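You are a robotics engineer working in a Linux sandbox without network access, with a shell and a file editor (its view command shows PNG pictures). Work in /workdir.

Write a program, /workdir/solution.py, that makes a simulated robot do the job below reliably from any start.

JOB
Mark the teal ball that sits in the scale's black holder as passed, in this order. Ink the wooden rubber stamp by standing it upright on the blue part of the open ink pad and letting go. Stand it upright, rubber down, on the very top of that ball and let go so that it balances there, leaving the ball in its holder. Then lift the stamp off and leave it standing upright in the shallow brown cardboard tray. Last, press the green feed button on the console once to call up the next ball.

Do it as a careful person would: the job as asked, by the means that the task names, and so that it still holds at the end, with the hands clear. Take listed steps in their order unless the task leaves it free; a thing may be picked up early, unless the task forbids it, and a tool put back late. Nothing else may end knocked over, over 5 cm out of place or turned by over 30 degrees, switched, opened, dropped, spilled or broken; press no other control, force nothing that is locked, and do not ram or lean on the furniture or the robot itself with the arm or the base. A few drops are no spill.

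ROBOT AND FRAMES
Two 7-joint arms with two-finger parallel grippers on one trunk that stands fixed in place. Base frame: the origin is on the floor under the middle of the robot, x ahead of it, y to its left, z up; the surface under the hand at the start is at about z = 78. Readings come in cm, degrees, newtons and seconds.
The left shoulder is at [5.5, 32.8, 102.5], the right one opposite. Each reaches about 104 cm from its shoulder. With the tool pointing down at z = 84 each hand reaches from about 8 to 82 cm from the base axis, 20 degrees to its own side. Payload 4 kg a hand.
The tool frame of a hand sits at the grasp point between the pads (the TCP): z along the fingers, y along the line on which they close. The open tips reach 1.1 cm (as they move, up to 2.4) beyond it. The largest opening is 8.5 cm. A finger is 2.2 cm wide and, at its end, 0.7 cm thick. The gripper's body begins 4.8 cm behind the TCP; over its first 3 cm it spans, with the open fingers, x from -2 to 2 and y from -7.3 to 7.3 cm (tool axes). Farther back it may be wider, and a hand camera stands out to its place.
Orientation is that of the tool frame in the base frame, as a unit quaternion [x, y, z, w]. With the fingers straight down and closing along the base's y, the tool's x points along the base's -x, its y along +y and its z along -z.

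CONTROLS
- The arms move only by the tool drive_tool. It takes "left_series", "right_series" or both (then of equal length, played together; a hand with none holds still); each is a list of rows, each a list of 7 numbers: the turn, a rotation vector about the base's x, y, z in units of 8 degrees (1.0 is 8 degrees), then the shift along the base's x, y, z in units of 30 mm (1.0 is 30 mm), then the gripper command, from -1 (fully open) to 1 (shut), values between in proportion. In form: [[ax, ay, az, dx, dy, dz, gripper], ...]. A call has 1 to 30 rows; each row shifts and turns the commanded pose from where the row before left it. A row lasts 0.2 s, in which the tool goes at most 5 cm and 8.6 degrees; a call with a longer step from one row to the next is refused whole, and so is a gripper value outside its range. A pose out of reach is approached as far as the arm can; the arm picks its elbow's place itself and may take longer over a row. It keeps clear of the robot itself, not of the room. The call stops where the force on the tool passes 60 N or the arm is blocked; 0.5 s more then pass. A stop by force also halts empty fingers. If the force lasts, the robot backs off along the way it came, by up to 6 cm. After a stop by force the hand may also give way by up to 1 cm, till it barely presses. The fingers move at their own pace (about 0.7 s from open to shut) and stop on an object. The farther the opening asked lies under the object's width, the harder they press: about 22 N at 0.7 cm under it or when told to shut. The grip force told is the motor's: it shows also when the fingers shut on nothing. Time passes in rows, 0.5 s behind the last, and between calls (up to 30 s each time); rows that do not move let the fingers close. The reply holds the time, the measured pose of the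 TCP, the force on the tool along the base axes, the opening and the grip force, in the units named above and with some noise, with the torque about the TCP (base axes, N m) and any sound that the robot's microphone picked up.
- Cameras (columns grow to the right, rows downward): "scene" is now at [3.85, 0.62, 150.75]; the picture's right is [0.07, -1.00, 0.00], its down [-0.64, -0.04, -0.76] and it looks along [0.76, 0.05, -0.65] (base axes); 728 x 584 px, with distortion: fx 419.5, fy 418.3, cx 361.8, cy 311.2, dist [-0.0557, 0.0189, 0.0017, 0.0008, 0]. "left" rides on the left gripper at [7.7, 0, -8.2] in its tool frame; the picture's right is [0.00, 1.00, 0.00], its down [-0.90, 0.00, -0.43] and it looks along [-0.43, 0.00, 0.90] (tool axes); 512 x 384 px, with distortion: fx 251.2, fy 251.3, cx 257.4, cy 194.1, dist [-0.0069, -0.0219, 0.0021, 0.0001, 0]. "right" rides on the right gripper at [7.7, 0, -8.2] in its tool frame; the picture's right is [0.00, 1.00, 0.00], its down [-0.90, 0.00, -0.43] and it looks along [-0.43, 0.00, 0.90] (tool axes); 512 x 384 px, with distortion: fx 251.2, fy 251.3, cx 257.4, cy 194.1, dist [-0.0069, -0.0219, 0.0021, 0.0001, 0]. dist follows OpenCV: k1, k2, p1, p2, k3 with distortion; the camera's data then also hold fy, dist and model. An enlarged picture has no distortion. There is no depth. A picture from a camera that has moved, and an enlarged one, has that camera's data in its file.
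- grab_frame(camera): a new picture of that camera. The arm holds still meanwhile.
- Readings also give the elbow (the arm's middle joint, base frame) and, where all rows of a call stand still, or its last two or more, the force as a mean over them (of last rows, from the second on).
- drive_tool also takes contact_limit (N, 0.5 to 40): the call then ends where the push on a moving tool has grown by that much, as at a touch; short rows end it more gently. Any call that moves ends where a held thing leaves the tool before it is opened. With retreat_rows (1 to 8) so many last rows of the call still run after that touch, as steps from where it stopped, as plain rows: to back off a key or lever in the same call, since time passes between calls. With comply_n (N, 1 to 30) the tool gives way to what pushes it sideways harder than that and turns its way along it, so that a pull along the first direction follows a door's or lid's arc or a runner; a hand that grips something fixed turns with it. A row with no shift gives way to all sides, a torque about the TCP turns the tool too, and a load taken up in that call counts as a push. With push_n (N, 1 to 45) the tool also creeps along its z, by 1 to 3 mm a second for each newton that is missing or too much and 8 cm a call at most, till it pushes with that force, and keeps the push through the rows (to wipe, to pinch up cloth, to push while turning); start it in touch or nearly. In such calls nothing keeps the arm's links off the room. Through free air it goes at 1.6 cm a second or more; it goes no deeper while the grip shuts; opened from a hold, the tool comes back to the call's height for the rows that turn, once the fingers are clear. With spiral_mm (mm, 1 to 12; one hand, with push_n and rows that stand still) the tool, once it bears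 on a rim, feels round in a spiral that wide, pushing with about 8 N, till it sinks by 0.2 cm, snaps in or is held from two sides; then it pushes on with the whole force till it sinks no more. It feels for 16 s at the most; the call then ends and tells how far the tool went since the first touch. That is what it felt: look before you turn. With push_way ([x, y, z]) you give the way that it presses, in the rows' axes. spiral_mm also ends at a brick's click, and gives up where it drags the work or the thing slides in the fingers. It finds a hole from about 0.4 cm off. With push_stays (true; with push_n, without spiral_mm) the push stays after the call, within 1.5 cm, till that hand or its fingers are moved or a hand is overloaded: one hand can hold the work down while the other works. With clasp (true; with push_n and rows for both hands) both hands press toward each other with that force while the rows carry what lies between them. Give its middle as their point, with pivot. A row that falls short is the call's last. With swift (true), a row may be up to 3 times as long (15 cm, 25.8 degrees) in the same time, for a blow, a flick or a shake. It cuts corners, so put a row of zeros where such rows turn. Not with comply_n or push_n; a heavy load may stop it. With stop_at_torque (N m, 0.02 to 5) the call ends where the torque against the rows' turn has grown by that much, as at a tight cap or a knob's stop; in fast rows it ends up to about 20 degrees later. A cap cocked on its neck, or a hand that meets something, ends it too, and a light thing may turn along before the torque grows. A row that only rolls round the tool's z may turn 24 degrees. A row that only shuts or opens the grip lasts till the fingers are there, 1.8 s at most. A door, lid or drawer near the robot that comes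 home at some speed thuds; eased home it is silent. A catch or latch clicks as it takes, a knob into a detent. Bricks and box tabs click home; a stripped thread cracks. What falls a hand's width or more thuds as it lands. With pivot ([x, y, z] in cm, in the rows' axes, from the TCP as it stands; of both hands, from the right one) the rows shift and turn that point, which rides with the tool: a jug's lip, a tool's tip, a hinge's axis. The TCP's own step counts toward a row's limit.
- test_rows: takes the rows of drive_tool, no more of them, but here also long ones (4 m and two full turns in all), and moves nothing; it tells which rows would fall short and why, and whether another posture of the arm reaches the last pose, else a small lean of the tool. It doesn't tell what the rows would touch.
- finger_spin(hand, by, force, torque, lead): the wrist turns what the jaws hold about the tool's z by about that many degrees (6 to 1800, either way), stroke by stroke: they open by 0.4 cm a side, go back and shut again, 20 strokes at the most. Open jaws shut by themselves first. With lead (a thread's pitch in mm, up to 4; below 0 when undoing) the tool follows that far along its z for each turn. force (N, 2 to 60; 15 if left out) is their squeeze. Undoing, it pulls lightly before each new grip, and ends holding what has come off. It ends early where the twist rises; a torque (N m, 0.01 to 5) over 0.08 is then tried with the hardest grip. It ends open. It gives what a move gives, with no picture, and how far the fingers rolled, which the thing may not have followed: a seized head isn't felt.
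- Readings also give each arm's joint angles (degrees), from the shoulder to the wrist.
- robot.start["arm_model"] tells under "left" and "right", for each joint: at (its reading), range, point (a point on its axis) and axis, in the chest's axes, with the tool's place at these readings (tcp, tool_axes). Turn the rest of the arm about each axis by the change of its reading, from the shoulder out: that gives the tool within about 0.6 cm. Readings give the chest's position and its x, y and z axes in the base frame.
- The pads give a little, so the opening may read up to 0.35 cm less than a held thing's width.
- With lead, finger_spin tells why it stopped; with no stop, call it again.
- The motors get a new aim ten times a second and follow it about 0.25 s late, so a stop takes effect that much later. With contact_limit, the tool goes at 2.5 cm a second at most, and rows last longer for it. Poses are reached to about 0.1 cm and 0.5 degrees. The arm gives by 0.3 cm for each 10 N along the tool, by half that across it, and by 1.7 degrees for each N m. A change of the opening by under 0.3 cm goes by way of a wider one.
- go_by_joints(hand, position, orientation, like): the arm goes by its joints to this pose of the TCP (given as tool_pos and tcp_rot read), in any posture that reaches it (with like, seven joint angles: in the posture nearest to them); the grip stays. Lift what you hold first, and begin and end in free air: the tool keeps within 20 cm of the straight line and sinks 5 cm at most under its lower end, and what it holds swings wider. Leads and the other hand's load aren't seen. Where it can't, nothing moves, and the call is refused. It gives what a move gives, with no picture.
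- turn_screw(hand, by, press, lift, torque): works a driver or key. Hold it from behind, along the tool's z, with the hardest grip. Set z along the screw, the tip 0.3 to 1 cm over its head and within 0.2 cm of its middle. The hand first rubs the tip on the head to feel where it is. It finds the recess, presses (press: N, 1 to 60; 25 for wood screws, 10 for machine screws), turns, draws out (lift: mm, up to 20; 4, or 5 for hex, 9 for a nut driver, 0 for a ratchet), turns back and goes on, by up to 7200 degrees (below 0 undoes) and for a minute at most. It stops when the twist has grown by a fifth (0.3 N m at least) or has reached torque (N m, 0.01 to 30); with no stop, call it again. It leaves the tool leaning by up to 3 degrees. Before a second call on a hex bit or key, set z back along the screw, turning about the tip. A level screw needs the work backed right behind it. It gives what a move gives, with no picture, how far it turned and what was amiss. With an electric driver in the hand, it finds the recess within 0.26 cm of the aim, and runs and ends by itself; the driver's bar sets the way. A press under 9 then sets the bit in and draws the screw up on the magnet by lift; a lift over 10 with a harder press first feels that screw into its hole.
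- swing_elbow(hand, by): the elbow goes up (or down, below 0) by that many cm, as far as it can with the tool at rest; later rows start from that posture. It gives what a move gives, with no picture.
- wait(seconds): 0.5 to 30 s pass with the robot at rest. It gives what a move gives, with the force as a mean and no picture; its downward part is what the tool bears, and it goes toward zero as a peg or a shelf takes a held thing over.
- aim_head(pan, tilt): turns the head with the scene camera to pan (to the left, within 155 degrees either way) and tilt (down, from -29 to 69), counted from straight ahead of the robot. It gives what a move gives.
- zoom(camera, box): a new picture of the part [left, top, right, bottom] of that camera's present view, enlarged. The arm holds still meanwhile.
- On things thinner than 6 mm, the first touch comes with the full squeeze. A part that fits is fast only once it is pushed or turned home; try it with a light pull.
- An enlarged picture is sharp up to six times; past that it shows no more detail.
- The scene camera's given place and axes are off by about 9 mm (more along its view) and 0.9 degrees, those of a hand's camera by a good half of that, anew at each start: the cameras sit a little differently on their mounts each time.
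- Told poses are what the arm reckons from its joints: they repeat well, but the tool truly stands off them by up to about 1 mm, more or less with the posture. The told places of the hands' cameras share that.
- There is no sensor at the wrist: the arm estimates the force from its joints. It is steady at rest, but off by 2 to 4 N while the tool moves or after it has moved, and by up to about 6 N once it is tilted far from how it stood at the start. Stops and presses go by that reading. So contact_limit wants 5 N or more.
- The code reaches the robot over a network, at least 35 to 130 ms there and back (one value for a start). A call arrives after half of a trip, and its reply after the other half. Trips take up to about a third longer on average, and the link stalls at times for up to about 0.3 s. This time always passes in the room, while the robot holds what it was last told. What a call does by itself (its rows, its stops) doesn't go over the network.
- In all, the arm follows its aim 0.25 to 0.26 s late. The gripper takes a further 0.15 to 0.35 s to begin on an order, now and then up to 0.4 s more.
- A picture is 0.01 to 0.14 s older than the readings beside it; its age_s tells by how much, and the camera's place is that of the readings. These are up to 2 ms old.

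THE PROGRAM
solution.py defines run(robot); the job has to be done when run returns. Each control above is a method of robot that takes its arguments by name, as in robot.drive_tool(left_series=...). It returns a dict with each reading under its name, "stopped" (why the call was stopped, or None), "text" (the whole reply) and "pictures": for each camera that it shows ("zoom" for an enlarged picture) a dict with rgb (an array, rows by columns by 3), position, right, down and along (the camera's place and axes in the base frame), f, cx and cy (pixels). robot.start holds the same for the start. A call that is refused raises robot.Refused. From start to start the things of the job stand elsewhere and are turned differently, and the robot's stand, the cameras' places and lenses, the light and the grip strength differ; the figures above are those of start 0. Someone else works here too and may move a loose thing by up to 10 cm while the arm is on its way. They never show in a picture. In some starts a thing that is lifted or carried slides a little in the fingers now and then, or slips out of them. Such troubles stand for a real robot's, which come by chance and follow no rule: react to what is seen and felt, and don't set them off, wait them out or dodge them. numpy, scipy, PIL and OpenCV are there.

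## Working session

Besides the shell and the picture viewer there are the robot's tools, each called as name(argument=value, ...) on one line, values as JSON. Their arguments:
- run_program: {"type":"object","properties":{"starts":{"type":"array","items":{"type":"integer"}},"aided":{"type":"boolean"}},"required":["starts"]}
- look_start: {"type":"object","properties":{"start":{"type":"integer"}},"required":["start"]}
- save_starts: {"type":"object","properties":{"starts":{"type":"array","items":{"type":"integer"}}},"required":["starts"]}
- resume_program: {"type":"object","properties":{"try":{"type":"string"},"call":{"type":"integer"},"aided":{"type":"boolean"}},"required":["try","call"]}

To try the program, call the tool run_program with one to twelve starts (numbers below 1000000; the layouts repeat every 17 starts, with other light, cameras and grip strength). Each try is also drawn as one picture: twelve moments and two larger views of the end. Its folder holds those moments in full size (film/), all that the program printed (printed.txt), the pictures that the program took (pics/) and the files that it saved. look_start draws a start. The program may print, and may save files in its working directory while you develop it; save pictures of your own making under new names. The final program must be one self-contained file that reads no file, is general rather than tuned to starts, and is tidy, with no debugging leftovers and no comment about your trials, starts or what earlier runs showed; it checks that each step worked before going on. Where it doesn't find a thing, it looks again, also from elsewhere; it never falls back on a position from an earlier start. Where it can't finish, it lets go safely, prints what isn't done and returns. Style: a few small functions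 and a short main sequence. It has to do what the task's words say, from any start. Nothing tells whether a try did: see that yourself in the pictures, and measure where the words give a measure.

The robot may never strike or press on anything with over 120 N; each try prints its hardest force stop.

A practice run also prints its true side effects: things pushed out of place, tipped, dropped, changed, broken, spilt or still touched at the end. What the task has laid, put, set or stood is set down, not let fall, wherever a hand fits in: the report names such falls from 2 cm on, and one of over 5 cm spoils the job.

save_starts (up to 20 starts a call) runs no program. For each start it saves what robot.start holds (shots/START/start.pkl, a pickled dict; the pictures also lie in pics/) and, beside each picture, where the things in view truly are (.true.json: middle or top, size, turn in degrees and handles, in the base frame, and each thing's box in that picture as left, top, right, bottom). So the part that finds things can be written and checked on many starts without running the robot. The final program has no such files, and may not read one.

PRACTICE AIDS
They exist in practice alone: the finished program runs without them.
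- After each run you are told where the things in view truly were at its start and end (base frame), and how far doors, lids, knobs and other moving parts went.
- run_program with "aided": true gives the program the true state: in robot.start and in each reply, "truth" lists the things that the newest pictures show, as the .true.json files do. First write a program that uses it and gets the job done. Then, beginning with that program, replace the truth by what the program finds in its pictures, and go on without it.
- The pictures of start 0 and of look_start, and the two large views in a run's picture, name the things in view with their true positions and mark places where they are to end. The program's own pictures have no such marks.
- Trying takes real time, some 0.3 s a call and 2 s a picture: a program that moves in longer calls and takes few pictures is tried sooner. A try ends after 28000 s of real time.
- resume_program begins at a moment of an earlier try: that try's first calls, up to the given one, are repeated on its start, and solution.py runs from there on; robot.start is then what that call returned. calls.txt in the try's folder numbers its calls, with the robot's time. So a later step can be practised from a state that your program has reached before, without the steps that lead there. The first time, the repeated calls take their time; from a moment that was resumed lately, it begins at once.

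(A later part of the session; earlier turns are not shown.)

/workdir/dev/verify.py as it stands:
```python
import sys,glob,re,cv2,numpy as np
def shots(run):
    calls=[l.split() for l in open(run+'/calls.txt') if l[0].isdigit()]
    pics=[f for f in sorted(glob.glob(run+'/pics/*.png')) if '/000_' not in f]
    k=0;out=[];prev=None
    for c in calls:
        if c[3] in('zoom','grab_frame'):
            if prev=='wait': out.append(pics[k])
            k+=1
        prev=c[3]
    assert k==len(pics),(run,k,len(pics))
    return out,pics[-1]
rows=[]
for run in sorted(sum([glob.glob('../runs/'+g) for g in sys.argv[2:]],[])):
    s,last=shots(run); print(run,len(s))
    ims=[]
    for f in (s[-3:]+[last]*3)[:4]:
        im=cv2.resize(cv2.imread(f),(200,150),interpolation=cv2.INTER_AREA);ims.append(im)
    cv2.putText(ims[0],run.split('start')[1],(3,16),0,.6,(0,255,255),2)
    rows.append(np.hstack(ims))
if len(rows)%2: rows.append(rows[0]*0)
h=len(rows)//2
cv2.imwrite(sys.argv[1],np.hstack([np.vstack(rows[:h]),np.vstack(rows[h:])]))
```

run_program(starts=[74,75,76,77,78,79,80,81,82,83,84,85])

```text
start 74: the program ran to its end; ended at 181 s after 109 calls; force stops 0; side effects: none; picture: runs/032_start74/film.png
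truly, at the start (base frame, cm): rubber stamp middle [35.5, -6.1, 81.7], turned -175.0 degrees; ink pad top [45.5, -4.0, 79.4], turned -68.0 degrees; soccer ball middle [69.8, -21.9, 113.0], turned -90.0 degrees; box lid top [44.7, 36.3, 78.4], turned 110.0 degrees; feed button middle [65.8, 13.5, 83.9], slid to -0.0 (shut 0.0, open 0.4); scale ball holder middle [69.9, -21.9, 100.5], slid to 0.06 (shut -0.1, open 0.4); box lid middle [44.7, 36.3, 80.0], turned 110.0 degrees; ink pad middle [48.9, -2.6, 78.8], turned -68.0 degrees; calibrate button middle [65.8, -0.6, 83.9], slid to -0.0 (shut 0.0, open 0.4); emergency stop middle [72.9, -4.5, 85.9], slid to 0.0 (shut 0.0, open 0.8); main switch middle [66.6, 20.5, 84.5], turned to 90.0 degrees (shut 0.0, open 90.0); air valve lever middle [69.1, 32.0, 84.0], turned to 90.0 degrees (shut 0.0, open 90.0); tare button middle [65.8, 4.1, 83.9], slid to -0.0 (shut 0.0, open 0.4)
truly, at the end (base frame, cm): rubber stamp middle [44.6, 36.4, 82.1], turned 171.0 degrees; ink pad top [45.5, -4.0, 79.4], turned -68.0 degrees; soccer ball middle [69.8, -21.9, 113.0], turned -90.0 degrees; box lid top [44.7, 36.3, 78.4], turned 111.0 degrees; feed button middle [65.8, 13.5, 83.9], slid to -0.0 (shut 0.0, open 0.4); reset button middle [65.8, 8.8, 83.9], slid to -0.0 (shut 0.0, open 0.4); tare button middle [65.8, 4.1, 83.9], slid to -0.0 (shut 0.0, open 0.4); main switch middle [66.6, 20.5, 84.5], turned to 90.0 degrees (shut 0.0, open 90.0); calibrate button middle [65.8, -0.6, 83.9], slid to -0.0 (shut 0.0, open 0.4); emergency stop middle [72.9, -4.5, 85.9], slid to 0.0 (shut 0.0, open 0.8); air valve lever middle [69.1, 32.0, 84.0], turned to 90.0 degrees (shut 0.0, open 90.0); ink pad middle [48.9, -2.6, 78.8], turned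 -68.0 degrees; ball stand middle [90.0, 17.0, 79.4], turned -90.0 degrees; box lid middle [44.7, 36.3, 80.0], turned 111.0 degrees; test weight middle [81.0, 35.2, 80.9], turned -90.0 degrees; test weight middle [89.0, 35.2, 80.4], turned -90.0 degrees
truly, parts that move: feed button slides from 0 (shut) to 4 (open) mm: -0 at the start, -0 to 4 on the way, -0 at the end; scale ball holder slides from -1 (shut) to 4 (open) mm: 0.6 at the start, 0.6 to 0.7 on the way, 0.6 at the end; calibrate button slides from 0 (shut) to 4 (open) mm: -0 at the start, -0 to -0 on the way, -0 at the end; emergency stop slides from 0 (shut) to 8 (open) mm: 0 at the start, 0 to 0 on the way, 0 at the end; main switch turns from 0 (shut) to 90 (open) degrees: 90 at the start, 90 to 90 on the way, 90 at the end; air valve lever turns from 0 (shut) to 90 (open) degrees: 90 at the start, 90 to 90 on the way, 90 at the end; tare button slides from 0 (shut) to 4 (open) mm: -0 at the start, -0 to -0 on the way, -0 at the end; reset button slides from 0 (shut) to 4 (open) mm: -0 at the start, -0 to -0 on the way, -0 at the end

start 75: the program ran to its end; ended at 324 s after 187 calls; force stops 0; side effects: none; picture: runs/032_start75/film.png
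truly, at the start (base frame, cm): rubber stamp middle [34.7, -9.3, 81.7], turned 125.0 degrees; ink pad top [44.7, 1.3, 79.4], turned -84.0 degrees; soccer ball middle [69.8, -16.9, 113.0], turned -90.0 degrees; box lid top [43.5, 32.9, 78.4], turned 106.0 degrees; feed button middle [65.8, 18.5, 83.9], slid to -0.0 (shut 0.0, open 0.4); scale ball holder middle [69.9, -16.9, 100.5], slid to 0.06 (shut -0.1, open 0.4); box lid middle [43.5, 32.9, 80.0], turned 106.0 degrees; main switch middle [66.6, 25.5, 84.5], turned to 90.0 degrees (shut 0.0, open 90.0); ink pad middle [48.3, 1.7, 78.8], turned -84.0 degrees; air valve lever middle [69.1, 37.0, 84.0], turned to 90.0 degrees (shut 0.0, open 90.0); emergency stop middle [72.9, 0.5, 85.9], slid to 0.0 (shut 0.0, open 0.8); calibrate button middle [65.8, 4.4, 83.9], slid to -0.0 (shut 0.0, open 0.4); index card middle [43.0, -48.0, 78.1], turned -87.0 degrees
truly, at the end (base frame, cm): rubber stamp middle [43.1, 33.0, 82.1], turned 148.0 degrees; ink pad top [44.6, 1.1, 79.4], turned -85.0 degrees; soccer ball middle [69.8, -16.9, 113.0], turned -90.0 degrees; box lid top [43.5, 32.9, 78.4], turned 106.0 degrees; feed button middle [65.8, 18.5, 83.9], slid to -0.0 (shut 0.0, open 0.4); reset button middle [65.8, 13.8, 83.9], slid to -0.0 (shut 0.0, open 0.4); main switch middle [66.6, 25.5, 84.5], turned to 90.0 degrees (shut 0.0, open 90.0); tare button middle [65.8, 9.1, 83.9], slid to -0.0 (shut 0.0, open 0.4); calibrate button middle [65.8, 4.4, 83.9], slid to -0.0 (shut 0.0, open 0.4); emergency stop middle [72.9, 0.5, 85.9], slid to 0.0 (shut 0.0, open 0.8); air valve lever middle [69.1, 37.0, 84.0], turned to 90.0 degrees (shut 0.0, open 90.0); ink pad middle [48.2, 1.4, 78.8], turned -85.0 degrees; box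 lid middle [43.5, 32.9, 80.0], turned 106.0 degrees; ball stand middle [90.0, 22.0, 79.4], turned -90.0 degrees; test weight middle [76.3, 45.5, 80.9], turned -90.0 degrees; scale ball holder middle [69.9, -16.9, 100.5], slid to 0.06 (shut -0.1, open 0.4)
truly, parts that move: feed button slides from 0 (shut) to 4 (open) mm: -0 at the start, -0 to 4 on the way, -0 at the end; scale ball holder slides from -1 (shut) to 4 (open) mm: 0.6 at the start, 0.6 to 0.7 on the way, 0.6 at the end; main switch turns from 0 (shut) to 90 (open) degrees: 90 at the start, 90 to 90 on the way, 90 at the end; air valve lever turns from 0 (shut) to 90 (open) degrees: 90 at the start, 90 to 90 on the way, 90 at the end; emergency stop slides from 0 (shut) to 8 (open) mm: 0 at the start, 0 to 0 on the way, 0 at the end; calibrate button slides from 0 (shut) to 4 (open) mm: -0 at the start, -0 to -0 on the way, -0 at the end; tare button slides from 0 (shut) to 4 (open) mm: -0 at the start, -0 to -0 on the way, -0 at the end; reset button slides from 0 (shut) to 4 (open) mm: -0 at the start, -0 to -0 on the way, -0 at the end
mark_ball: the stamp slipped out of the fingers
ink_stamp: the arm cannot get there
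ink_stamp: the arm cannot get there
ink_stamp: the stamp slipped out of the fingers

start 76: the program ran to its end; ended at 363 s after 199 calls; force stops 0; side effects: none; picture: runs/032_start76/film.png
truly, at the start (base frame, cm): rubber stamp middle [42.6, -19.2, 81.7], turned 70.0 degrees; ink pad top [48.8, -2.0, 79.4], turned -160.0 degrees; soccer ball middle [74.8, -16.9, 113.0], turned -90.0 degrees; box lid top [52.0, 20.8, 78.4], turned -90.0 degrees; feed button middle [70.8, 18.5, 83.9], slid to -0.0 (shut 0.0, open 0.4); index card middle [48.0, -48.0, 78.1], turned -87.0 degrees; index card middle [48.0, -65.0, 78.1], turned -92.0 degrees; box lid middle [52.0, 20.8, 80.0], turned -90.0 degrees; lid middle [71.0, -80.0, 99.0], turned -90.0 degrees; scale ball holder middle [74.9, -16.9, 100.5], slid to 0.06 (shut -0.1, open 0.4)
truly, at the end (base frame, cm): rubber stamp middle [52.1, 21.0, 82.1], turned -90.0 degrees; ink pad top [49.0, -1.4, 79.4], turned -158.0 degrees; soccer ball middle [74.8, -16.9, 113.0], turned -90.0 degrees; box lid top [52.0, 20.8, 78.4], turned -90.0 degrees; feed button middle [70.8, 18.5, 83.9], slid to -0.0 (shut 0.0, open 0.4); reset button middle [70.8, 13.8, 83.9], slid to -0.0 (shut 0.0, open 0.4); tare button middle [70.8, 9.1, 83.9], slid to -0.0 (shut 0.0, open 0.4); main switch middle [71.6, 25.5, 84.5], turned to 90.0 degrees (shut 0.0, open 90.0); calibrate button middle [70.8, 4.4, 83.9], slid to -0.0 (shut 0.0, open 0.4); emergency stop middle [77.9, 0.5, 85.9], slid to 0.0 (shut 0.0, open 0.8); box lid middle [52.0, 20.8, 80.0], turned -90.0 degrees; air valve lever middle [74.1, 37.0, 84.0], turned to 90.0 degrees (shut 0.0, open 90.0); test weight middle [86.0, 32.3, 80.9],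 turned -90.0 degrees; ball stand middle [95.0, 22.0, 79.4], turned -90.0 degrees; ink pad middle [50.3, -4.7, 78.8], turned -158.0 degrees; pressure gauge middle [69.8, 43.7, 79.1], turned -92.0 degrees
truly, parts that move: feed button slides from 0 (shut) to 4 (open) mm: -0 at the start, -0 to 4 on the way, -0 at the end; scale ball holder slides from -1 (shut) to 4 (open) mm: 0.6 at the start, 0.6 to 0.7 on the way, 0.6 at the end; calibrate button slides from 0 (shut) to 4 (open) mm: -0 at the start, -0 to -0 on the way, -0 at the end; emergency stop slides from 0 (shut) to 8 (open) mm: 0 at the start, 0 to 0 on the way, 0 at the end; tare button slides from 0 (shut) to 4 (open) mm: -0 at the start, -0 to -0 on the way, -0 at the end; reset button slides from 0 (shut) to 4 (open) mm: -0 at the start, -0 to -0 on the way, -0 at the end; main switch turns from 0 (shut) to 90 (open) degrees: 90 at the start, 90 to 90 on the way, 90 at the end; air valve lever turns from 0 (shut) to 90 (open) degrees: 90 at the start, 90 to 90 on the way, 90 at the end
ink_stamp: the stamp slipped out of the fingers
ink_stamp: the arm cannot get there
ink_stamp: the stamp slipped out of the fingers
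ink_stamp: the arm cannot get there

start 77: the program ran to its end; ended at 196 s after 111 calls; force stops 0; side effects: none; picture: runs/032_start77/film.png
truly, at the start (base frame, cm): rubber stamp middle [34.8, -14.7, 81.7], turned -23.0 degrees; ink pad top [56.1, -12.4, 79.4], turned 20.0 degrees; soccer ball middle [69.8, -16.9, 113.0], turned -90.0 degrees; box lid top [47.5, 30.5, 78.4], turned -84.0 degrees; feed button middle [65.8, 18.5, 83.9], slid to -0.0 (shut 0.0, open 0.4); scale ball holder middle [69.9, -16.9, 100.5], slid to 0.06 (shut -0.1, open 0.4); box lid middle [47.5, 30.5, 80.0], turned -84.0 degrees; ink pad middle [54.9, -9.0, 78.8], turned 20.0 degrees; main switch middle [66.6, 25.5, 84.5], turned to 90.0 degrees (shut 0.0, open 90.0); air valve lever middle [69.1, 37.0, 84.0], turned to 90.0 degrees (shut 0.0, open 90.0); emergency stop middle [72.9, 0.5, 85.9], slid to 0.0 (shut 0.0, open 0.8); calibrate button middle [65.8, 4.4, 83.9], slid to -0.0 (shut 0.0, open 0.4); index card middle [43.0, -48.0, 78.1], turned -87.0 degrees
truly, at the end (base frame, cm): rubber stamp middle [47.6, 30.5, 82.1], turned 80.0 degrees; ink pad top [56.1, -12.4, 79.4], turned 20.0 degrees; soccer ball middle [69.8, -16.9, 113.0], turned -90.0 degrees; box lid top [47.5, 30.5, 78.4], turned -84.0 degrees; feed button middle [65.8, 18.5, 83.9], slid to -0.0 (shut 0.0, open 0.4); reset button middle [65.8, 13.8, 83.9], slid to -0.0 (shut 0.0, open 0.4); main switch middle [66.6, 25.5, 84.5], turned to 90.0 degrees (shut 0.0, open 90.0); tare button middle [65.8, 9.1, 83.9], slid to -0.0 (shut 0.0, open 0.4); calibrate button middle [65.8, 4.4, 83.9], slid to -0.0 (shut 0.0, open 0.4); emergency stop middle [72.9, 0.5, 85.9], slid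 to 0.0 (shut 0.0, open 0.8); air valve lever middle [69.1, 37.0, 84.0], turned to 90.0 degrees (shut 0.0, open 90.0); box lid middle [47.5, 30.5, 80.0], turned -84.0 degrees; test weight middle [81.0, 33.8, 80.9], turned -90.0 degrees; ball stand middle [90.0, 22.0, 79.4], turned -90.0 degrees; ink pad middle [54.9, -9.0, 78.8], turned 20.0 degrees; pressure gauge middle [65.0, 45.2, 79.1], turned -90.0 degrees
truly, parts that move: feed button slides from 0 (shut) to 4 (open) mm: -0 at the start, -0 to 4 on the way, -0 at the end; scale ball holder slides from -1 (shut) to 4 (open) mm: 0.6 at the start, 0.6 to 0.8 on the way, 0.6 at the end; main switch turns from 0 (shut) to 90 (open) degrees: 90 at the start, 90 to 90 on the way, 90 at the end; air valve lever turns from 0 (shut) to 90 (open) degrees: 90 at the start, 90 to 90 on the way, 90 at the end; emergency stop slides from 0 (shut) to 8 (open) mm: 0 at the start, 0 to 0 on the way, 0 at the end; calibrate button slides from 0 (shut) to 4 (open) mm: -0 at the start, -0 to -0 on the way, -0 at the end; tare button slides from 0 (shut) to 4 (open) mm: -0 at the start, -0 to -0 on the way, -0 at the end; reset button slides from 0 (shut) to 4 (open) mm: -0 at the start, -0 to -0 on the way, -0 at the end

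start 78: the program ran to its end; ended at 160 s after 101 calls; force stops 0; side effects: none; picture: runs/032_start78/film.png
truly, at the start (base frame, cm): rubber stamp middle [45.7, -9.8, 81.7], turned -82.0 degrees; ink pad top [56.2, 0.5, 79.4], turned -94.0 degrees; soccer ball middle [79.8, -21.9, 113.0], turned -90.0 degrees; box lid top [54.7, 29.6, 78.4], turned -87.0 degrees; feed button middle [75.8, 13.5, 83.9], slid to -0.0 (shut 0.0, open 0.4); scale ball holder middle [79.9, -21.9, 100.5], slid to 0.06 (shut -0.1, open 0.4); box lid middle [54.7, 29.6, 80.0], turned -87.0 degrees; ink pad middle [59.8, 0.3, 78.8], turned -94.0 degrees
truly, at the end (base frame, cm): rubber stamp middle [54.8, 29.5, 82.1], turned -13.0 degrees; ink pad top [56.2, 0.5, 79.4], turned -94.0 degrees; soccer ball middle [79.8, -21.9, 113.0], turned -90.0 degrees; box lid top [54.7, 29.6, 78.4], turned -87.0 degrees; feed button middle [75.8, 13.5, 83.9], slid to -0.0 (shut 0.0, open 0.4); reset button middle [75.8, 8.8, 83.9], slid to -0.0 (shut 0.0, open 0.4); main switch middle [76.6, 20.5, 84.5], turned to 90.0 degrees (shut 0.0, open 90.0); tare button middle [75.8, 4.1, 83.9], slid to -0.0 (shut 0.0, open 0.4); calibrate button middle [75.8, -0.6, 83.9], slid to -0.0 (shut 0.0, open 0.4); emergency stop middle [82.9, -4.5, 85.9], slid to 0.0 (shut 0.0, open 0.8); air valve lever middle [79.1, 32.0, 84.0], turned to 90.0 degrees (shut 0.0, open 90.0); ink pad middle [59.8, 0.3, 78.8], turned -94.0 degrees; box lid middle [54.7, 29.6, 80.0], turned -87.0 degrees; ball stand middle [100.0, 17.0, 79.4], turned -90.0 degrees; scale ball holder middle [79.9, -21.9, 100.5], slid to 0.06 (shut -0.1, open 0.4); test weight middle [86.0, 40.5, 80.9], turned -90.0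 degrees
truly, parts that move: feed button slides from 0 (shut) to 4 (open) mm: -0 at the start, -0 to 4 on the way, -0 at the end; scale ball holder slides from -1 (shut) to 4 (open) mm: 0.6 at the start, 0.6 to 0.7 on the way, 0.6 at the end; calibrate button slides from 0 (shut) to 4 (open) mm: -0 at the start, -0 to -0 on the way, -0 at the end; emergency stop slides from 0 (shut) to 8 (open) mm: 0 at the start, 0 to 0 on the way, 0 at the end; tare button slides from 0 (shut) to 4 (open) mm: -0 at the start, -0 to -0 on the way, -0 at the end; reset button slides from 0 (shut) to 4 (open) mm: -0 at the start, -0 to -0 on the way, -0 at the end; main switch turns from 0 (shut) to 90 (open) degrees: 90 at the start, 90 to 90 on the way, 90 at the end; air valve lever turns from 0 (shut) to 90 (open) degrees: 90 at the start, 90 to 90 on the way, 90 at the end

start 79: the program ran to its end; ended at 163 s after 100 calls; force stops 0; side effects: none; picture: runs/032_start79/film.png
truly, at the start (base frame, cm): rubber stamp middle [51.9, -21.3, 81.7], turned 56.0 degrees; ink pad top [55.5, -5.7, 79.4], turned 67.0 degrees; soccer ball middle [79.8, -16.9, 113.0], turned -90.0 degrees; box lid top [52.2, 30.2, 78.4], turned 4.0 degrees; feed button middle [75.8, 18.5, 83.9], slid to -0.0 (shut 0.0, open 0.4); index card middle [53.0, -48.0, 78.1], turned -87.0 degrees; box lid middle [52.2, 30.2, 80.0], turned 4.0 degrees; index card middle [53.0, -65.0, 78.1], turned -92.0 degrees
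truly, at the end (base frame, cm): rubber stamp middle [52.2, 30.1, 82.1], turned 167.0 degrees; ink pad top [55.6, -5.7, 79.4], turned 67.0 degrees; soccer ball middle [79.8, -16.9, 113.0], turned -90.0 degrees; box lid top [52.2, 30.2, 78.4], turned 4.0 degrees; feed button middle [75.8, 18.5, 83.9], slid to -0.0 (shut 0.0, open 0.4); reset button middle [75.8, 13.8, 83.9], slid to -0.0 (shut 0.0, open 0.4); main switch middle [76.6, 25.5, 84.5], turned to 90.0 degrees (shut 0.0, open 90.0); tare button middle [75.8, 9.1, 83.9], slid to -0.0 (shut 0.0, open 0.4); calibrate button middle [75.8, 4.4, 83.9], slid to -0.0 (shut 0.0, open 0.4); emergency stop middle [82.9, 0.5, 85.9], slid to 0.0 (shut 0.0, open 0.8); air valve lever middle [79.1, 37.0, 84.0], turned to 90.0 degrees (shut 0.0, open 90.0); box lid middle [52.2, 30.2, 80.0], turned 4.0 degrees; test weight middle [91.0, 33.0, 80.9], turned -90.0 degrees; ball stand middle [100.0, 22.0, 79.4], turned -90.0 degrees; ink pad middle [52.3, -4.3, 78.8], turned 67.0 degrees; pressure gauge middle [75.0, 44.4, 79.1], turned -90.0 degrees
truly, parts that move: feed button slides from 0 (shut) to 4 (open) mm: -0 at the start, -0 to 4 on the way, -0 at the end; scale ball holder slides from -1 (shut) to 4 (open) mm: 0.6 at the start, 0.6 to 0.7 on the way, 0.6 at the end; calibrate button slides from 0 (shut) to 4 (open) mm: -0 at the start, -0 to -0 on the way, -0 at the end; emergency stop slides from 0 (shut) to 8 (open) mm: 0 at the start, 0 to 0 on the way, 0 at the end; tare button slides from 0 (shut) to 4 (open) mm: -0 at the start, -0 to -0 on the way, -0 at the end; reset button slides from 0 (shut) to 4 (open) mm: -0 at the start, -0 to -0 on the way, -0 at the end; main switch turns from 0 (shut) to 90 (open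) degrees: 90 at the start, 90 to 90 on the way, 90 at the end; air valve lever turns from 0 (shut) to 90 (open) degrees: 90 at the start, 90 to 90 on the way, 90 at the end

start 80: the program ran to its end; ended at 181 s after 107 calls; force stops 0; side effects: none; picture: runs/032_start80/film.png
truly, at the start (base frame, cm): rubber stamp middle [46.7, -3.4, 81.7], turned -121.0 degrees; ink pad top [59.8, 3.5, 79.4], turned -7.0 degrees; soccer ball middle [74.8, -21.9, 113.0], turned -90.0 degrees; box lid top [47.1, 29.0, 78.4], turned -90.0 degrees; feed button middle [70.8, 13.5, 83.9], slid to -0.0 (shut 0.0, open 0.4); scale ball holder middle [74.9, -21.9, 100.5], slid to 0.06 (shut -0.1, open 0.4); box lid middle [47.1, 29.0, 80.0], turned -90.0 degrees; calibrate button middle [70.8, -0.6, 83.9], slid to -0.0 (shut 0.0, open 0.4); emergency stop middle [77.9, -4.5, 85.9], slid to 0.0 (shut 0.0, open 0.8)
truly, at the end (base frame, cm): rubber stamp middle [47.0, 29.1, 82.1], turned -120.0 degrees; ink pad top [59.8, 3.5, 79.4], turned -7.0 degrees; soccer ball middle [74.8, -21.9, 113.0], turned -90.0 degrees; box lid top [47.1, 29.0, 78.4], turned -90.0 degrees; feed button middle [70.8, 13.5, 83.9], slid to -0.0 (shut 0.0, open 0.4); reset button middle [70.8, 8.8, 83.9], slid to -0.0 (shut 0.0, open 0.4); tare button middle [70.8, 4.1, 83.9], slid to -0.0 (shut 0.0, open 0.4); main switch middle [71.6, 20.5, 84.5], turned to 90.0 degrees (shut 0.0, open 90.0); calibrate button middle [70.8, -0.6, 83.9], slid to -0.0 (shut 0.0, open 0.4); ink pad middle [60.2, 7.1, 78.8], turned -7.0 degrees; emergency stop middle [77.9, -4.5, 85.9], slid to 0.0 (shut 0.0, open 0.8); air valve lever middle [74.1, 32.0, 84.0], turned to 90.0 degrees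 (shut 0.0, open 90.0); box lid middle [47.1, 29.0, 80.0], turned -90.0 degrees; ball stand middle [95.0, 17.0, 79.4], turned -90.0 degrees; scale ball holder middle [74.9, -21.9, 100.5], slid to 0.06 (shut -0.1, open 0.4); test weight middle [81.1, 40.5, 80.9], turned -90.0 degrees
truly, parts that move: feed button slides from 0 (shut) to 4 (open) mm: -0 at the start, -0 to 4 on the way, -0 at the end; scale ball holder slides from -1 (shut) to 4 (open) mm: 0.6 at the start, 0.6 to 0.7 on the way, 0.6 at the end; calibrate button slides from 0 (shut) to 4 (open) mm: -0 at the start, -0 to -0 on the way, -0 at the end; emergency stop slides from 0 (shut) to 8 (open) mm: 0 at the start, 0 to 0 on the way, 0 at the end; tare button slides from 0 (shut) to 4 (open) mm: -0 at the start, -0 to -0 on the way, -0 at the end; reset button slides from 0 (shut) to 4 (open) mm: -0 at the start, -0 to -0 on the way, -0 at the end; main switch turns from 0 (shut) to 90 (open) degrees: 90 at the start, 90 to 90 on the way, 90 at the end; air valve lever turns from 0 (shut) to 90 (open) degrees: 90 at the start, 90 to 90 on the way, 90 at the end

start 81: the program ran to its end; ended at 177 s after 108 calls; force stops 0; side effects: none; picture: runs/032_start81/film.png
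truly, at the start (base frame, cm): rubber stamp middle [47.7, -22.9, 81.7], turned -100.0 degrees; ink pad top [51.2, 5.3, 79.4], turned 127.0 degrees; soccer ball middle [79.8, -21.9, 113.0], turned -90.0 degrees; box lid top [53.3, 33.9, 78.4], turned -3.0 degrees; feed button middle [75.8, 13.5, 83.9], slid to -0.0 (shut 0.0, open 0.4); scale ball holder middle [79.9, -21.9, 100.5], slid to 0.06 (shut -0.1, open 0.4); box lid middle [53.3, 33.9, 80.0], turned -3.0 degrees; ink pad middle [48.3, 3.1, 78.8], turned 127.0 degrees
truly, at the end (base frame, cm): rubber stamp middle [53.5, 34.0, 82.1], turned 28.0 degrees; ink pad top [51.2, 5.3, 79.4], turned 127.0 degrees; soccer ball middle [79.8, -21.9, 113.0], turned -90.0 degrees; box lid top [53.3, 33.9, 78.4], turned -3.0 degrees; feed button middle [75.8, 13.5, 83.9], slid to -0.0 (shut 0.0, open 0.4); reset button middle [75.8, 8.8, 83.9], slid to -0.0 (shut 0.0, open 0.4); tare button middle [75.8, 4.1, 83.9], slid to -0.0 (shut 0.0, open 0.4); main switch middle [76.6, 20.5, 84.5], turned to 90.0 degrees (shut 0.0, open 90.0); calibrate button middle [75.8, -0.6, 83.9], slid to -0.0 (shut 0.0, open 0.4); emergency stop middle [82.9, -4.5, 85.9], slid to 0.0 (shut 0.0, open 0.8); air valve lever middle [79.1, 32.0, 84.0], turned to 90.0 degrees (shut 0.0, open 90.0); ink pad middle [48.3, 3.1, 78.8], turned 127.0 degrees; ball stand middle [100.0, 17.0, 79.4], turned -90.0 degrees; scale ball holder middle [79.9, -21.9, 100.5], slid to 0.06 (shut -0.1, open 0.4); box lid middle [53.3, 33.9, 80.0], turned -3.0 degrees; test weight middle [87.1, 40.5, 80.9], turned -90.0 degrees
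truly, parts that move: feed button slides from 0 (shut) to 4 (open) mm: -0 at the start, -0 to 4 on the way, -0 at the end; scale ball holder slides from -1 (shut) to 4 (open) mm: 0.6 at the start, 0.6 to 0.7 on the way, 0.6 at the end; calibrate button slides from 0 (shut) to 4 (open) mm: -0 at the start, -0 to -0 on the way, -0 at the end; emergency stop slides from 0 (shut) to 8 (open) mm: 0 at the start, 0 to 0 on the way, 0 at the end; tare button slides from 0 (shut) to 4 (open) mm: -0 at the start, -0 to -0 on the way, -0 at the end; reset button slides from 0 (shut) to 4 (open) mm: -0 at the start, -0 to -0 on the way, -0 at the end; main switch turns from 0 (shut) to 90 (open) degrees: 90 at the start, 90 to 90 on the way, 90 at the end; air valve lever turns from 0 (shut) to 90 (open) degrees: 90 at the start, 90 to 90 on the way, 90 at the end

start 82: the program ran to its end; ended at 194 s after 111 calls; force stops 0; side effects: none; picture: runs/032_start82/film.png
truly, at the start (base frame, cm): rubber stamp middle [48.0, -11.9, 81.7], turned 126.0 degrees; ink pad top [58.9, 2.5, 79.4], turned -132.0 degrees; soccer ball middle [79.8, -16.9, 113.0], turned -90.0 degrees; box lid top [51.3, 34.0, 78.4], turned -90.0 degrees; feed button middle [75.8, 18.5, 83.9], slid to -0.0 (shut 0.0, open 0.4); index card middle [53.0, -48.0, 78.1], turned -87.0 degrees; box lid middle [51.3, 34.0, 80.0], turned -90.0 degrees; index card middle [53.0, -65.0, 78.1], turned -92.0 degrees
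truly, at the end (base frame, cm): rubber stamp middle [51.2, 34.0, 82.1], turned 154.0 degrees; ink pad top [59.0, 2.6, 79.4], turned -132.0 degrees; soccer ball middle [79.8, -16.9, 113.0], turned -90.0 degrees; box lid top [51.3, 34.0, 78.4], turned -90.0 degrees; feed button middle [75.8, 18.5, 83.9], slid to -0.0 (shut 0.0, open 0.4); reset button middle [75.8, 13.8, 83.9], slid to -0.0 (shut 0.0, open 0.4); tare button middle [75.8, 9.1, 83.9], slid to -0.0 (shut 0.0, open 0.4); main switch middle [76.6, 25.5, 84.5], turned to 90.0 degrees (shut 0.0, open 90.0); calibrate button middle [75.8, 4.4, 83.9], slid to -0.0 (shut 0.0, open 0.4); emergency stop middle [82.9, 0.5, 85.9], slid to 0.0 (shut 0.0, open 0.8); air valve lever middle [79.1, 37.0, 84.0], turned to 90.0 degrees (shut 0.0, open 90.0); ink pad middle [61.6, 0.2, 78.8], turned -132.0 degrees; ball stand middle [100.0, 22.0, 79.4], turned -90.0 degrees; box lid middle [51.3, 34.0, 80.0], turned -90.0 degrees; test weight middle [85.3, 45.5, 80.9], turned -90.0 degrees; test weight middle [93.3, 45.5, 80.4], turned -90.0 degrees
truly, parts that move: feed button slides from 0 (shut) to 4 (open) mm: -0 at the start, -0 to 4 on the way, -0 at the end; scale ball holder slides from -1 (shut) to 4 (open) mm: 0.6 at the start, 0.6 to 0.7 on the way, 0.6 at the end; calibrate button slides from 0 (shut) to 4 (open) mm: -0 at the start, -0 to -0 on the way, -0 at the end; emergency stop slides from 0 (shut) to 8 (open) mm: 0 at the start, 0 to 0 on the way, 0 at the end; tare button slides from 0 (shut) to 4 (open) mm: -0 at the start, -0 to -0 on the way, -0 at the end; reset button slides from 0 (shut) to 4 (open) mm: -0 at the start, -0 to -0 on the way, -0 at the end; main switch turns from 0 (shut) to 90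 (open) degrees: 90 at the start, 90 to 90 on the way, 90 at the end; air valve lever turns from 0 (shut) to 90 (open) degrees: 90 at the start, 90 to 90 on the way, 90 at the end

start 83: the program ran to its end; ended at 173 s after 104 calls; force stops 0; side effects: none; picture: runs/032_start83/film.png
truly, at the start (base frame, cm): rubber stamp middle [48.6, -27.8, 81.7], turned 92.0 degrees; ink pad top [56.6, -13.2, 79.4], turned -13.0 degrees; soccer ball middle [74.8, -21.9, 113.0], turned -90.0 degrees; box lid top [48.1, 28.5, 78.4], turned 89.0 degrees; feed button middle [70.8, 13.5, 83.9], slid to -0.0 (shut 0.0, open 0.4); scale ball holder middle [74.9, -21.9, 100.5], slid to 0.06 (shut -0.1, open 0.4); box lid middle [48.1, 28.5, 80.0], turned 89.0 degrees; ink pad middle [57.4, -9.7, 78.8], turned -13.0 degrees; calibrate button middle [70.8, -0.6, 83.9], slid to -0.0 (shut 0.0, open 0.4); emergency stop middle [77.9, -4.5, 85.9], slid to 0.0 (shut 0.0, open 0.8)
truly, at the end (base frame, cm): rubber stamp middle [48.0, 28.5, 82.1], turned -105.0 degrees; ink pad top [56.6, -13.2, 79.4], turned -13.0 degrees; soccer ball middle [74.8, -21.9, 113.0], turned -90.0 degrees; box lid top [48.1, 28.5, 78.4], turned 89.0 degrees; feed button middle [70.8, 13.5, 83.9], slid to -0.0 (shut 0.0, open 0.4); reset button middle [70.8, 8.8, 83.9], slid to -0.0 (shut 0.0, open 0.4); tare button middle [70.8, 4.1, 83.9], slid to -0.0 (shut 0.0, open 0.4); main switch middle [71.6, 20.5, 84.5], turned to 90.0 degrees (shut 0.0, open 90.0); calibrate button middle [70.8, -0.6, 83.9], slid to -0.0 (shut 0.0, open 0.4); emergency stop middle [77.9, -4.5, 85.9], slid to 0.0 (shut 0.0, open 0.8); air valve lever middle [74.1, 32.0, 84.0], turned to 90.0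 degrees (shut 0.0, open 90.0); test weight middle [86.0, 28.2, 80.9], turned -90.0 degrees; box lid middle [48.1, 28.5, 80.0], turned 89.0 degrees; ink pad middle [57.4, -9.7, 78.8], turned -13.0 degrees; ball stand middle [95.0, 17.0, 79.4], turned -90.0 degrees; pressure gauge middle [70.0, 39.6, 79.1], turned -90.0 degrees
truly, parts that move: feed button slides from 0 (shut) to 4 (open) mm: -0 at the start, -0 to 4 on the way, -0 at the end; scale ball holder slides from -1 (shut) to 4 (open) mm: 0.6 at the start, 0.6 to 0.7 on the way, 0.6 at the end; calibrate button slides from 0 (shut) to 4 (open) mm: -0 at the start, -0 to -0 on the way, -0 at the end; emergency stop slides from 0 (shut) to 8 (open) mm: 0 at the start, 0 to 0 on the way, 0 at the end; tare button slides from 0 (shut) to 4 (open) mm: -0 at the start, -0 to -0 on the way, -0 at the end; reset button slides from 0 (shut) to 4 (open) mm: -0 at the start, -0 to -0 on the way, -0 at the end; main switch turns from 0 (shut) to 90 (open) degrees: 90 at the start, 90 to 90 on the way, 90 at the end; air valve lever turns from 0 (shut) to 90 (open) degrees: 90 at the start, 90 to 90 on the way, 90 at the end

start 84: the program ran to its end; ended at 166 s after 104 calls; force stops 0; side effects: none; picture: runs/032_start84/film.png
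truly, at the start (base frame, cm): rubber stamp middle [50.9, -11.2, 81.7], turned 179.0 degrees; ink pad top [62.9, 4.1, 79.4], turned 67.0 degrees; soccer ball middle [79.8, -16.9, 113.0], turned -90.0 degrees; box lid top [56.8, 37.6, 78.4], turned 79.0 degrees; feed button middle [75.8, 18.5, 83.9], slid to -0.0 (shut 0.0, open 0.4); index card middle [53.0, -48.0, 78.1], turned -87.0 degrees; index card middle [53.0, -65.0, 78.1], turned -92.0 degrees; box lid middle [56.8, 37.6, 80.0], turned 79.0 degrees
truly, at the end (base frame, cm): rubber stamp middle [56.9, 37.6, 82.1], turned -40.0 degrees; ink pad top [62.9, 4.1, 79.4], turned 67.0 degrees; soccer ball middle [79.8, -16.9, 113.0], turned -90.0 degrees; box lid top [56.8, 37.6, 78.4], turned 79.0 degrees; feed button middle [75.8, 18.5, 83.9], slid to -0.0 (shut 0.0, open 0.4); reset button middle [75.8, 13.8, 83.9], slid to -0.0 (shut 0.0, open 0.4); main switch middle [76.6, 25.5, 84.5], turned to 90.0 degrees (shut 0.0, open 90.0); tare button middle [75.8, 9.1, 83.9], slid to -0.0 (shut 0.0, open 0.4); calibrate button middle [75.8, 4.4, 83.9], slid to -0.0 (shut 0.0, open 0.4); emergency stop middle [82.9, 0.5, 85.9], slid to 0.0 (shut 0.0, open 0.8); air valve lever middle [79.1, 37.0, 84.0], turned to 90.0 degrees (shut 0.0, open 90.0); ink pad middle [59.5, 5.5, 78.8], turned 67.0 degrees; box lid middle [56.8, 37.6, 80.0], turned 79.0 degrees; ball stand middle [100.0, 22.0, 79.4], turned -90.0 degrees; test weight middle [91.0, 42.5, 80.9], turned -90.0 degrees; scale ball holder middle [79.9, -16.9, 100.5], slid to 0.06 (shut -0.1, open 0.4)
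truly, parts that move: feed button slides from 0 (shut) to 4 (open) mm: -0 at the start, -0 to 4 on the way, -0 at the end; scale ball holder slides from -1 (shut) to 4 (open) mm: 0.6 at the start, 0.6 to 0.7 on the way, 0.6 at the end; calibrate button slides from 0 (shut) to 4 (open) mm: -0 at the start, -0 to -0 on the way, -0 at the end; emergency stop slides from 0 (shut) to 8 (open) mm: 0 at the start, 0 to 0 on the way, 0 at the end; tare button slides from 0 (shut) to 4 (open) mm: -0 at the start, -0 to -0 on the way, -0 at the end; reset button slides from 0 (shut) to 4 (open) mm: -0 at the start, -0 to -0 on the way, -0 at the end; main switch turns from 0 (shut) to 90 (open) degrees: 90 at the start, 90 to 90 on the way, 90 at the end; air valve lever turns from 0 (shut) to 90 (open) degrees: 90 at the start, 90 to 90 on the way, 90 at the end

start 85: the program ran to its end; ended at 177 s after 104 calls; force stops 0; side effects: none; picture: runs/032_start85/film.png
truly, at the start (base frame, cm): rubber stamp middle [50.4, -8.3, 81.7], turned 115.0 degrees; ink pad top [57.1, 4.2, 79.4], turned 13.0 degrees; soccer ball middle [79.8, -16.9, 113.0], turned -90.0 degrees; box lid top [52.9, 34.0, 78.4], turned -90.0 degrees; feed button middle [75.8, 18.5, 83.9], slid to -0.0 (shut 0.0, open 0.4); index card middle [53.0, -48.0, 78.1], turned -87.0 degrees; box lid middle [52.9, 34.0, 80.0], turned -90.0 degrees; index card middle [53.0, -65.0, 78.1], turned -92.0 degrees; lid middle [76.0, -80.0, 99.0], turned -90.0 degrees
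truly, at the end (base frame, cm): rubber stamp middle [52.8, 33.9, 82.1], turned -89.0 degrees; ink pad top [57.2, 4.2, 79.4], turned 13.0 degrees; soccer ball middle [79.8, -16.9, 113.0], turned -90.0 degrees; box lid top [52.9, 34.0, 78.4], turned -90.0 degrees; feed button middle [75.8, 18.5, 83.9], slid to -0.0 (shut 0.0, open 0.4); reset button middle [75.8, 13.8, 83.9], slid to -0.0 (shut 0.0, open 0.4); tare button middle [75.8, 9.1, 83.9], slid to -0.0 (shut 0.0, open 0.4); main switch middle [76.6, 25.5, 84.5], turned to 90.0 degrees (shut 0.0, open 90.0); calibrate button middle [75.8, 4.4, 83.9], slid to -0.0 (shut 0.0, open 0.4); emergency stop middle [82.9, 0.5, 85.9], slid to 0.0 (shut 0.0, open 0.8); air valve lever middle [79.1, 37.0, 84.0], turned to 90.0 degrees (shut 0.0, open 90.0); ink pad middle [56.3, 7.7, 78.8], turned 13.0 degrees; box lid middle [52.9, 34.0, 80.0], turned -90.0 degrees; ball stand middle [100.0, 22.0, 79.4], turned -90.0 degrees; scale ball holder middle [79.9, -16.9, 100.5], slid to 0.06 (shut -0.1, open 0.4); test weight middle [86.9, 45.5, 80.9], turned -90.0 degrees
truly, parts that move: feed button slides from 0 (shut) to 4 (open) mm: -0 at the start, -0 to 4 on the way, -0 at the end; scale ball holder slides from -1 (shut) to 4 (open) mm: 0.6 at the start, 0.6 to 0.7 on the way, 0.6 at the end; calibrate button slides from 0 (shut) to 4 (open) mm: -0 at the start, -0 to -0 on the way, -0 at the end; emergency stop slides from 0 (shut) to 8 (open) mm: 0 at the start, 0 to 0 on the way, 0 at the end; tare button slides from 0 (shut) to 4 (open) mm: -0 at the start, -0 to -0 on the way, -0 at the end; reset button slides from 0 (shut) to 4 (open) mm: -0 at the start, -0 to -0 on the way, -0 at the end; main switch turns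 from 0 (shut) to 90 (open) degrees: 90 at the start, 90 to 90 on the way, 90 at the end; air valve lever turns from 0 (shut) to 90 (open) degrees: 90 at the start, 90 to 90 on the way, 90 at the end
```

```bash
cd /workdir/dev; python3 verify.py a.png '032_*'
```

```text
../runs/032_start74 3
../runs/032_start75 4
../runs/032_start76 3
../runs/032_start77 3
../runs/032_start78 3
../runs/032_start79 3
../runs/032_start80 3
../runs/032_start81 3
../runs/032_start82 3
../runs/032_start83 3
../runs/032_start84 3
../runs/032_start85 3
```

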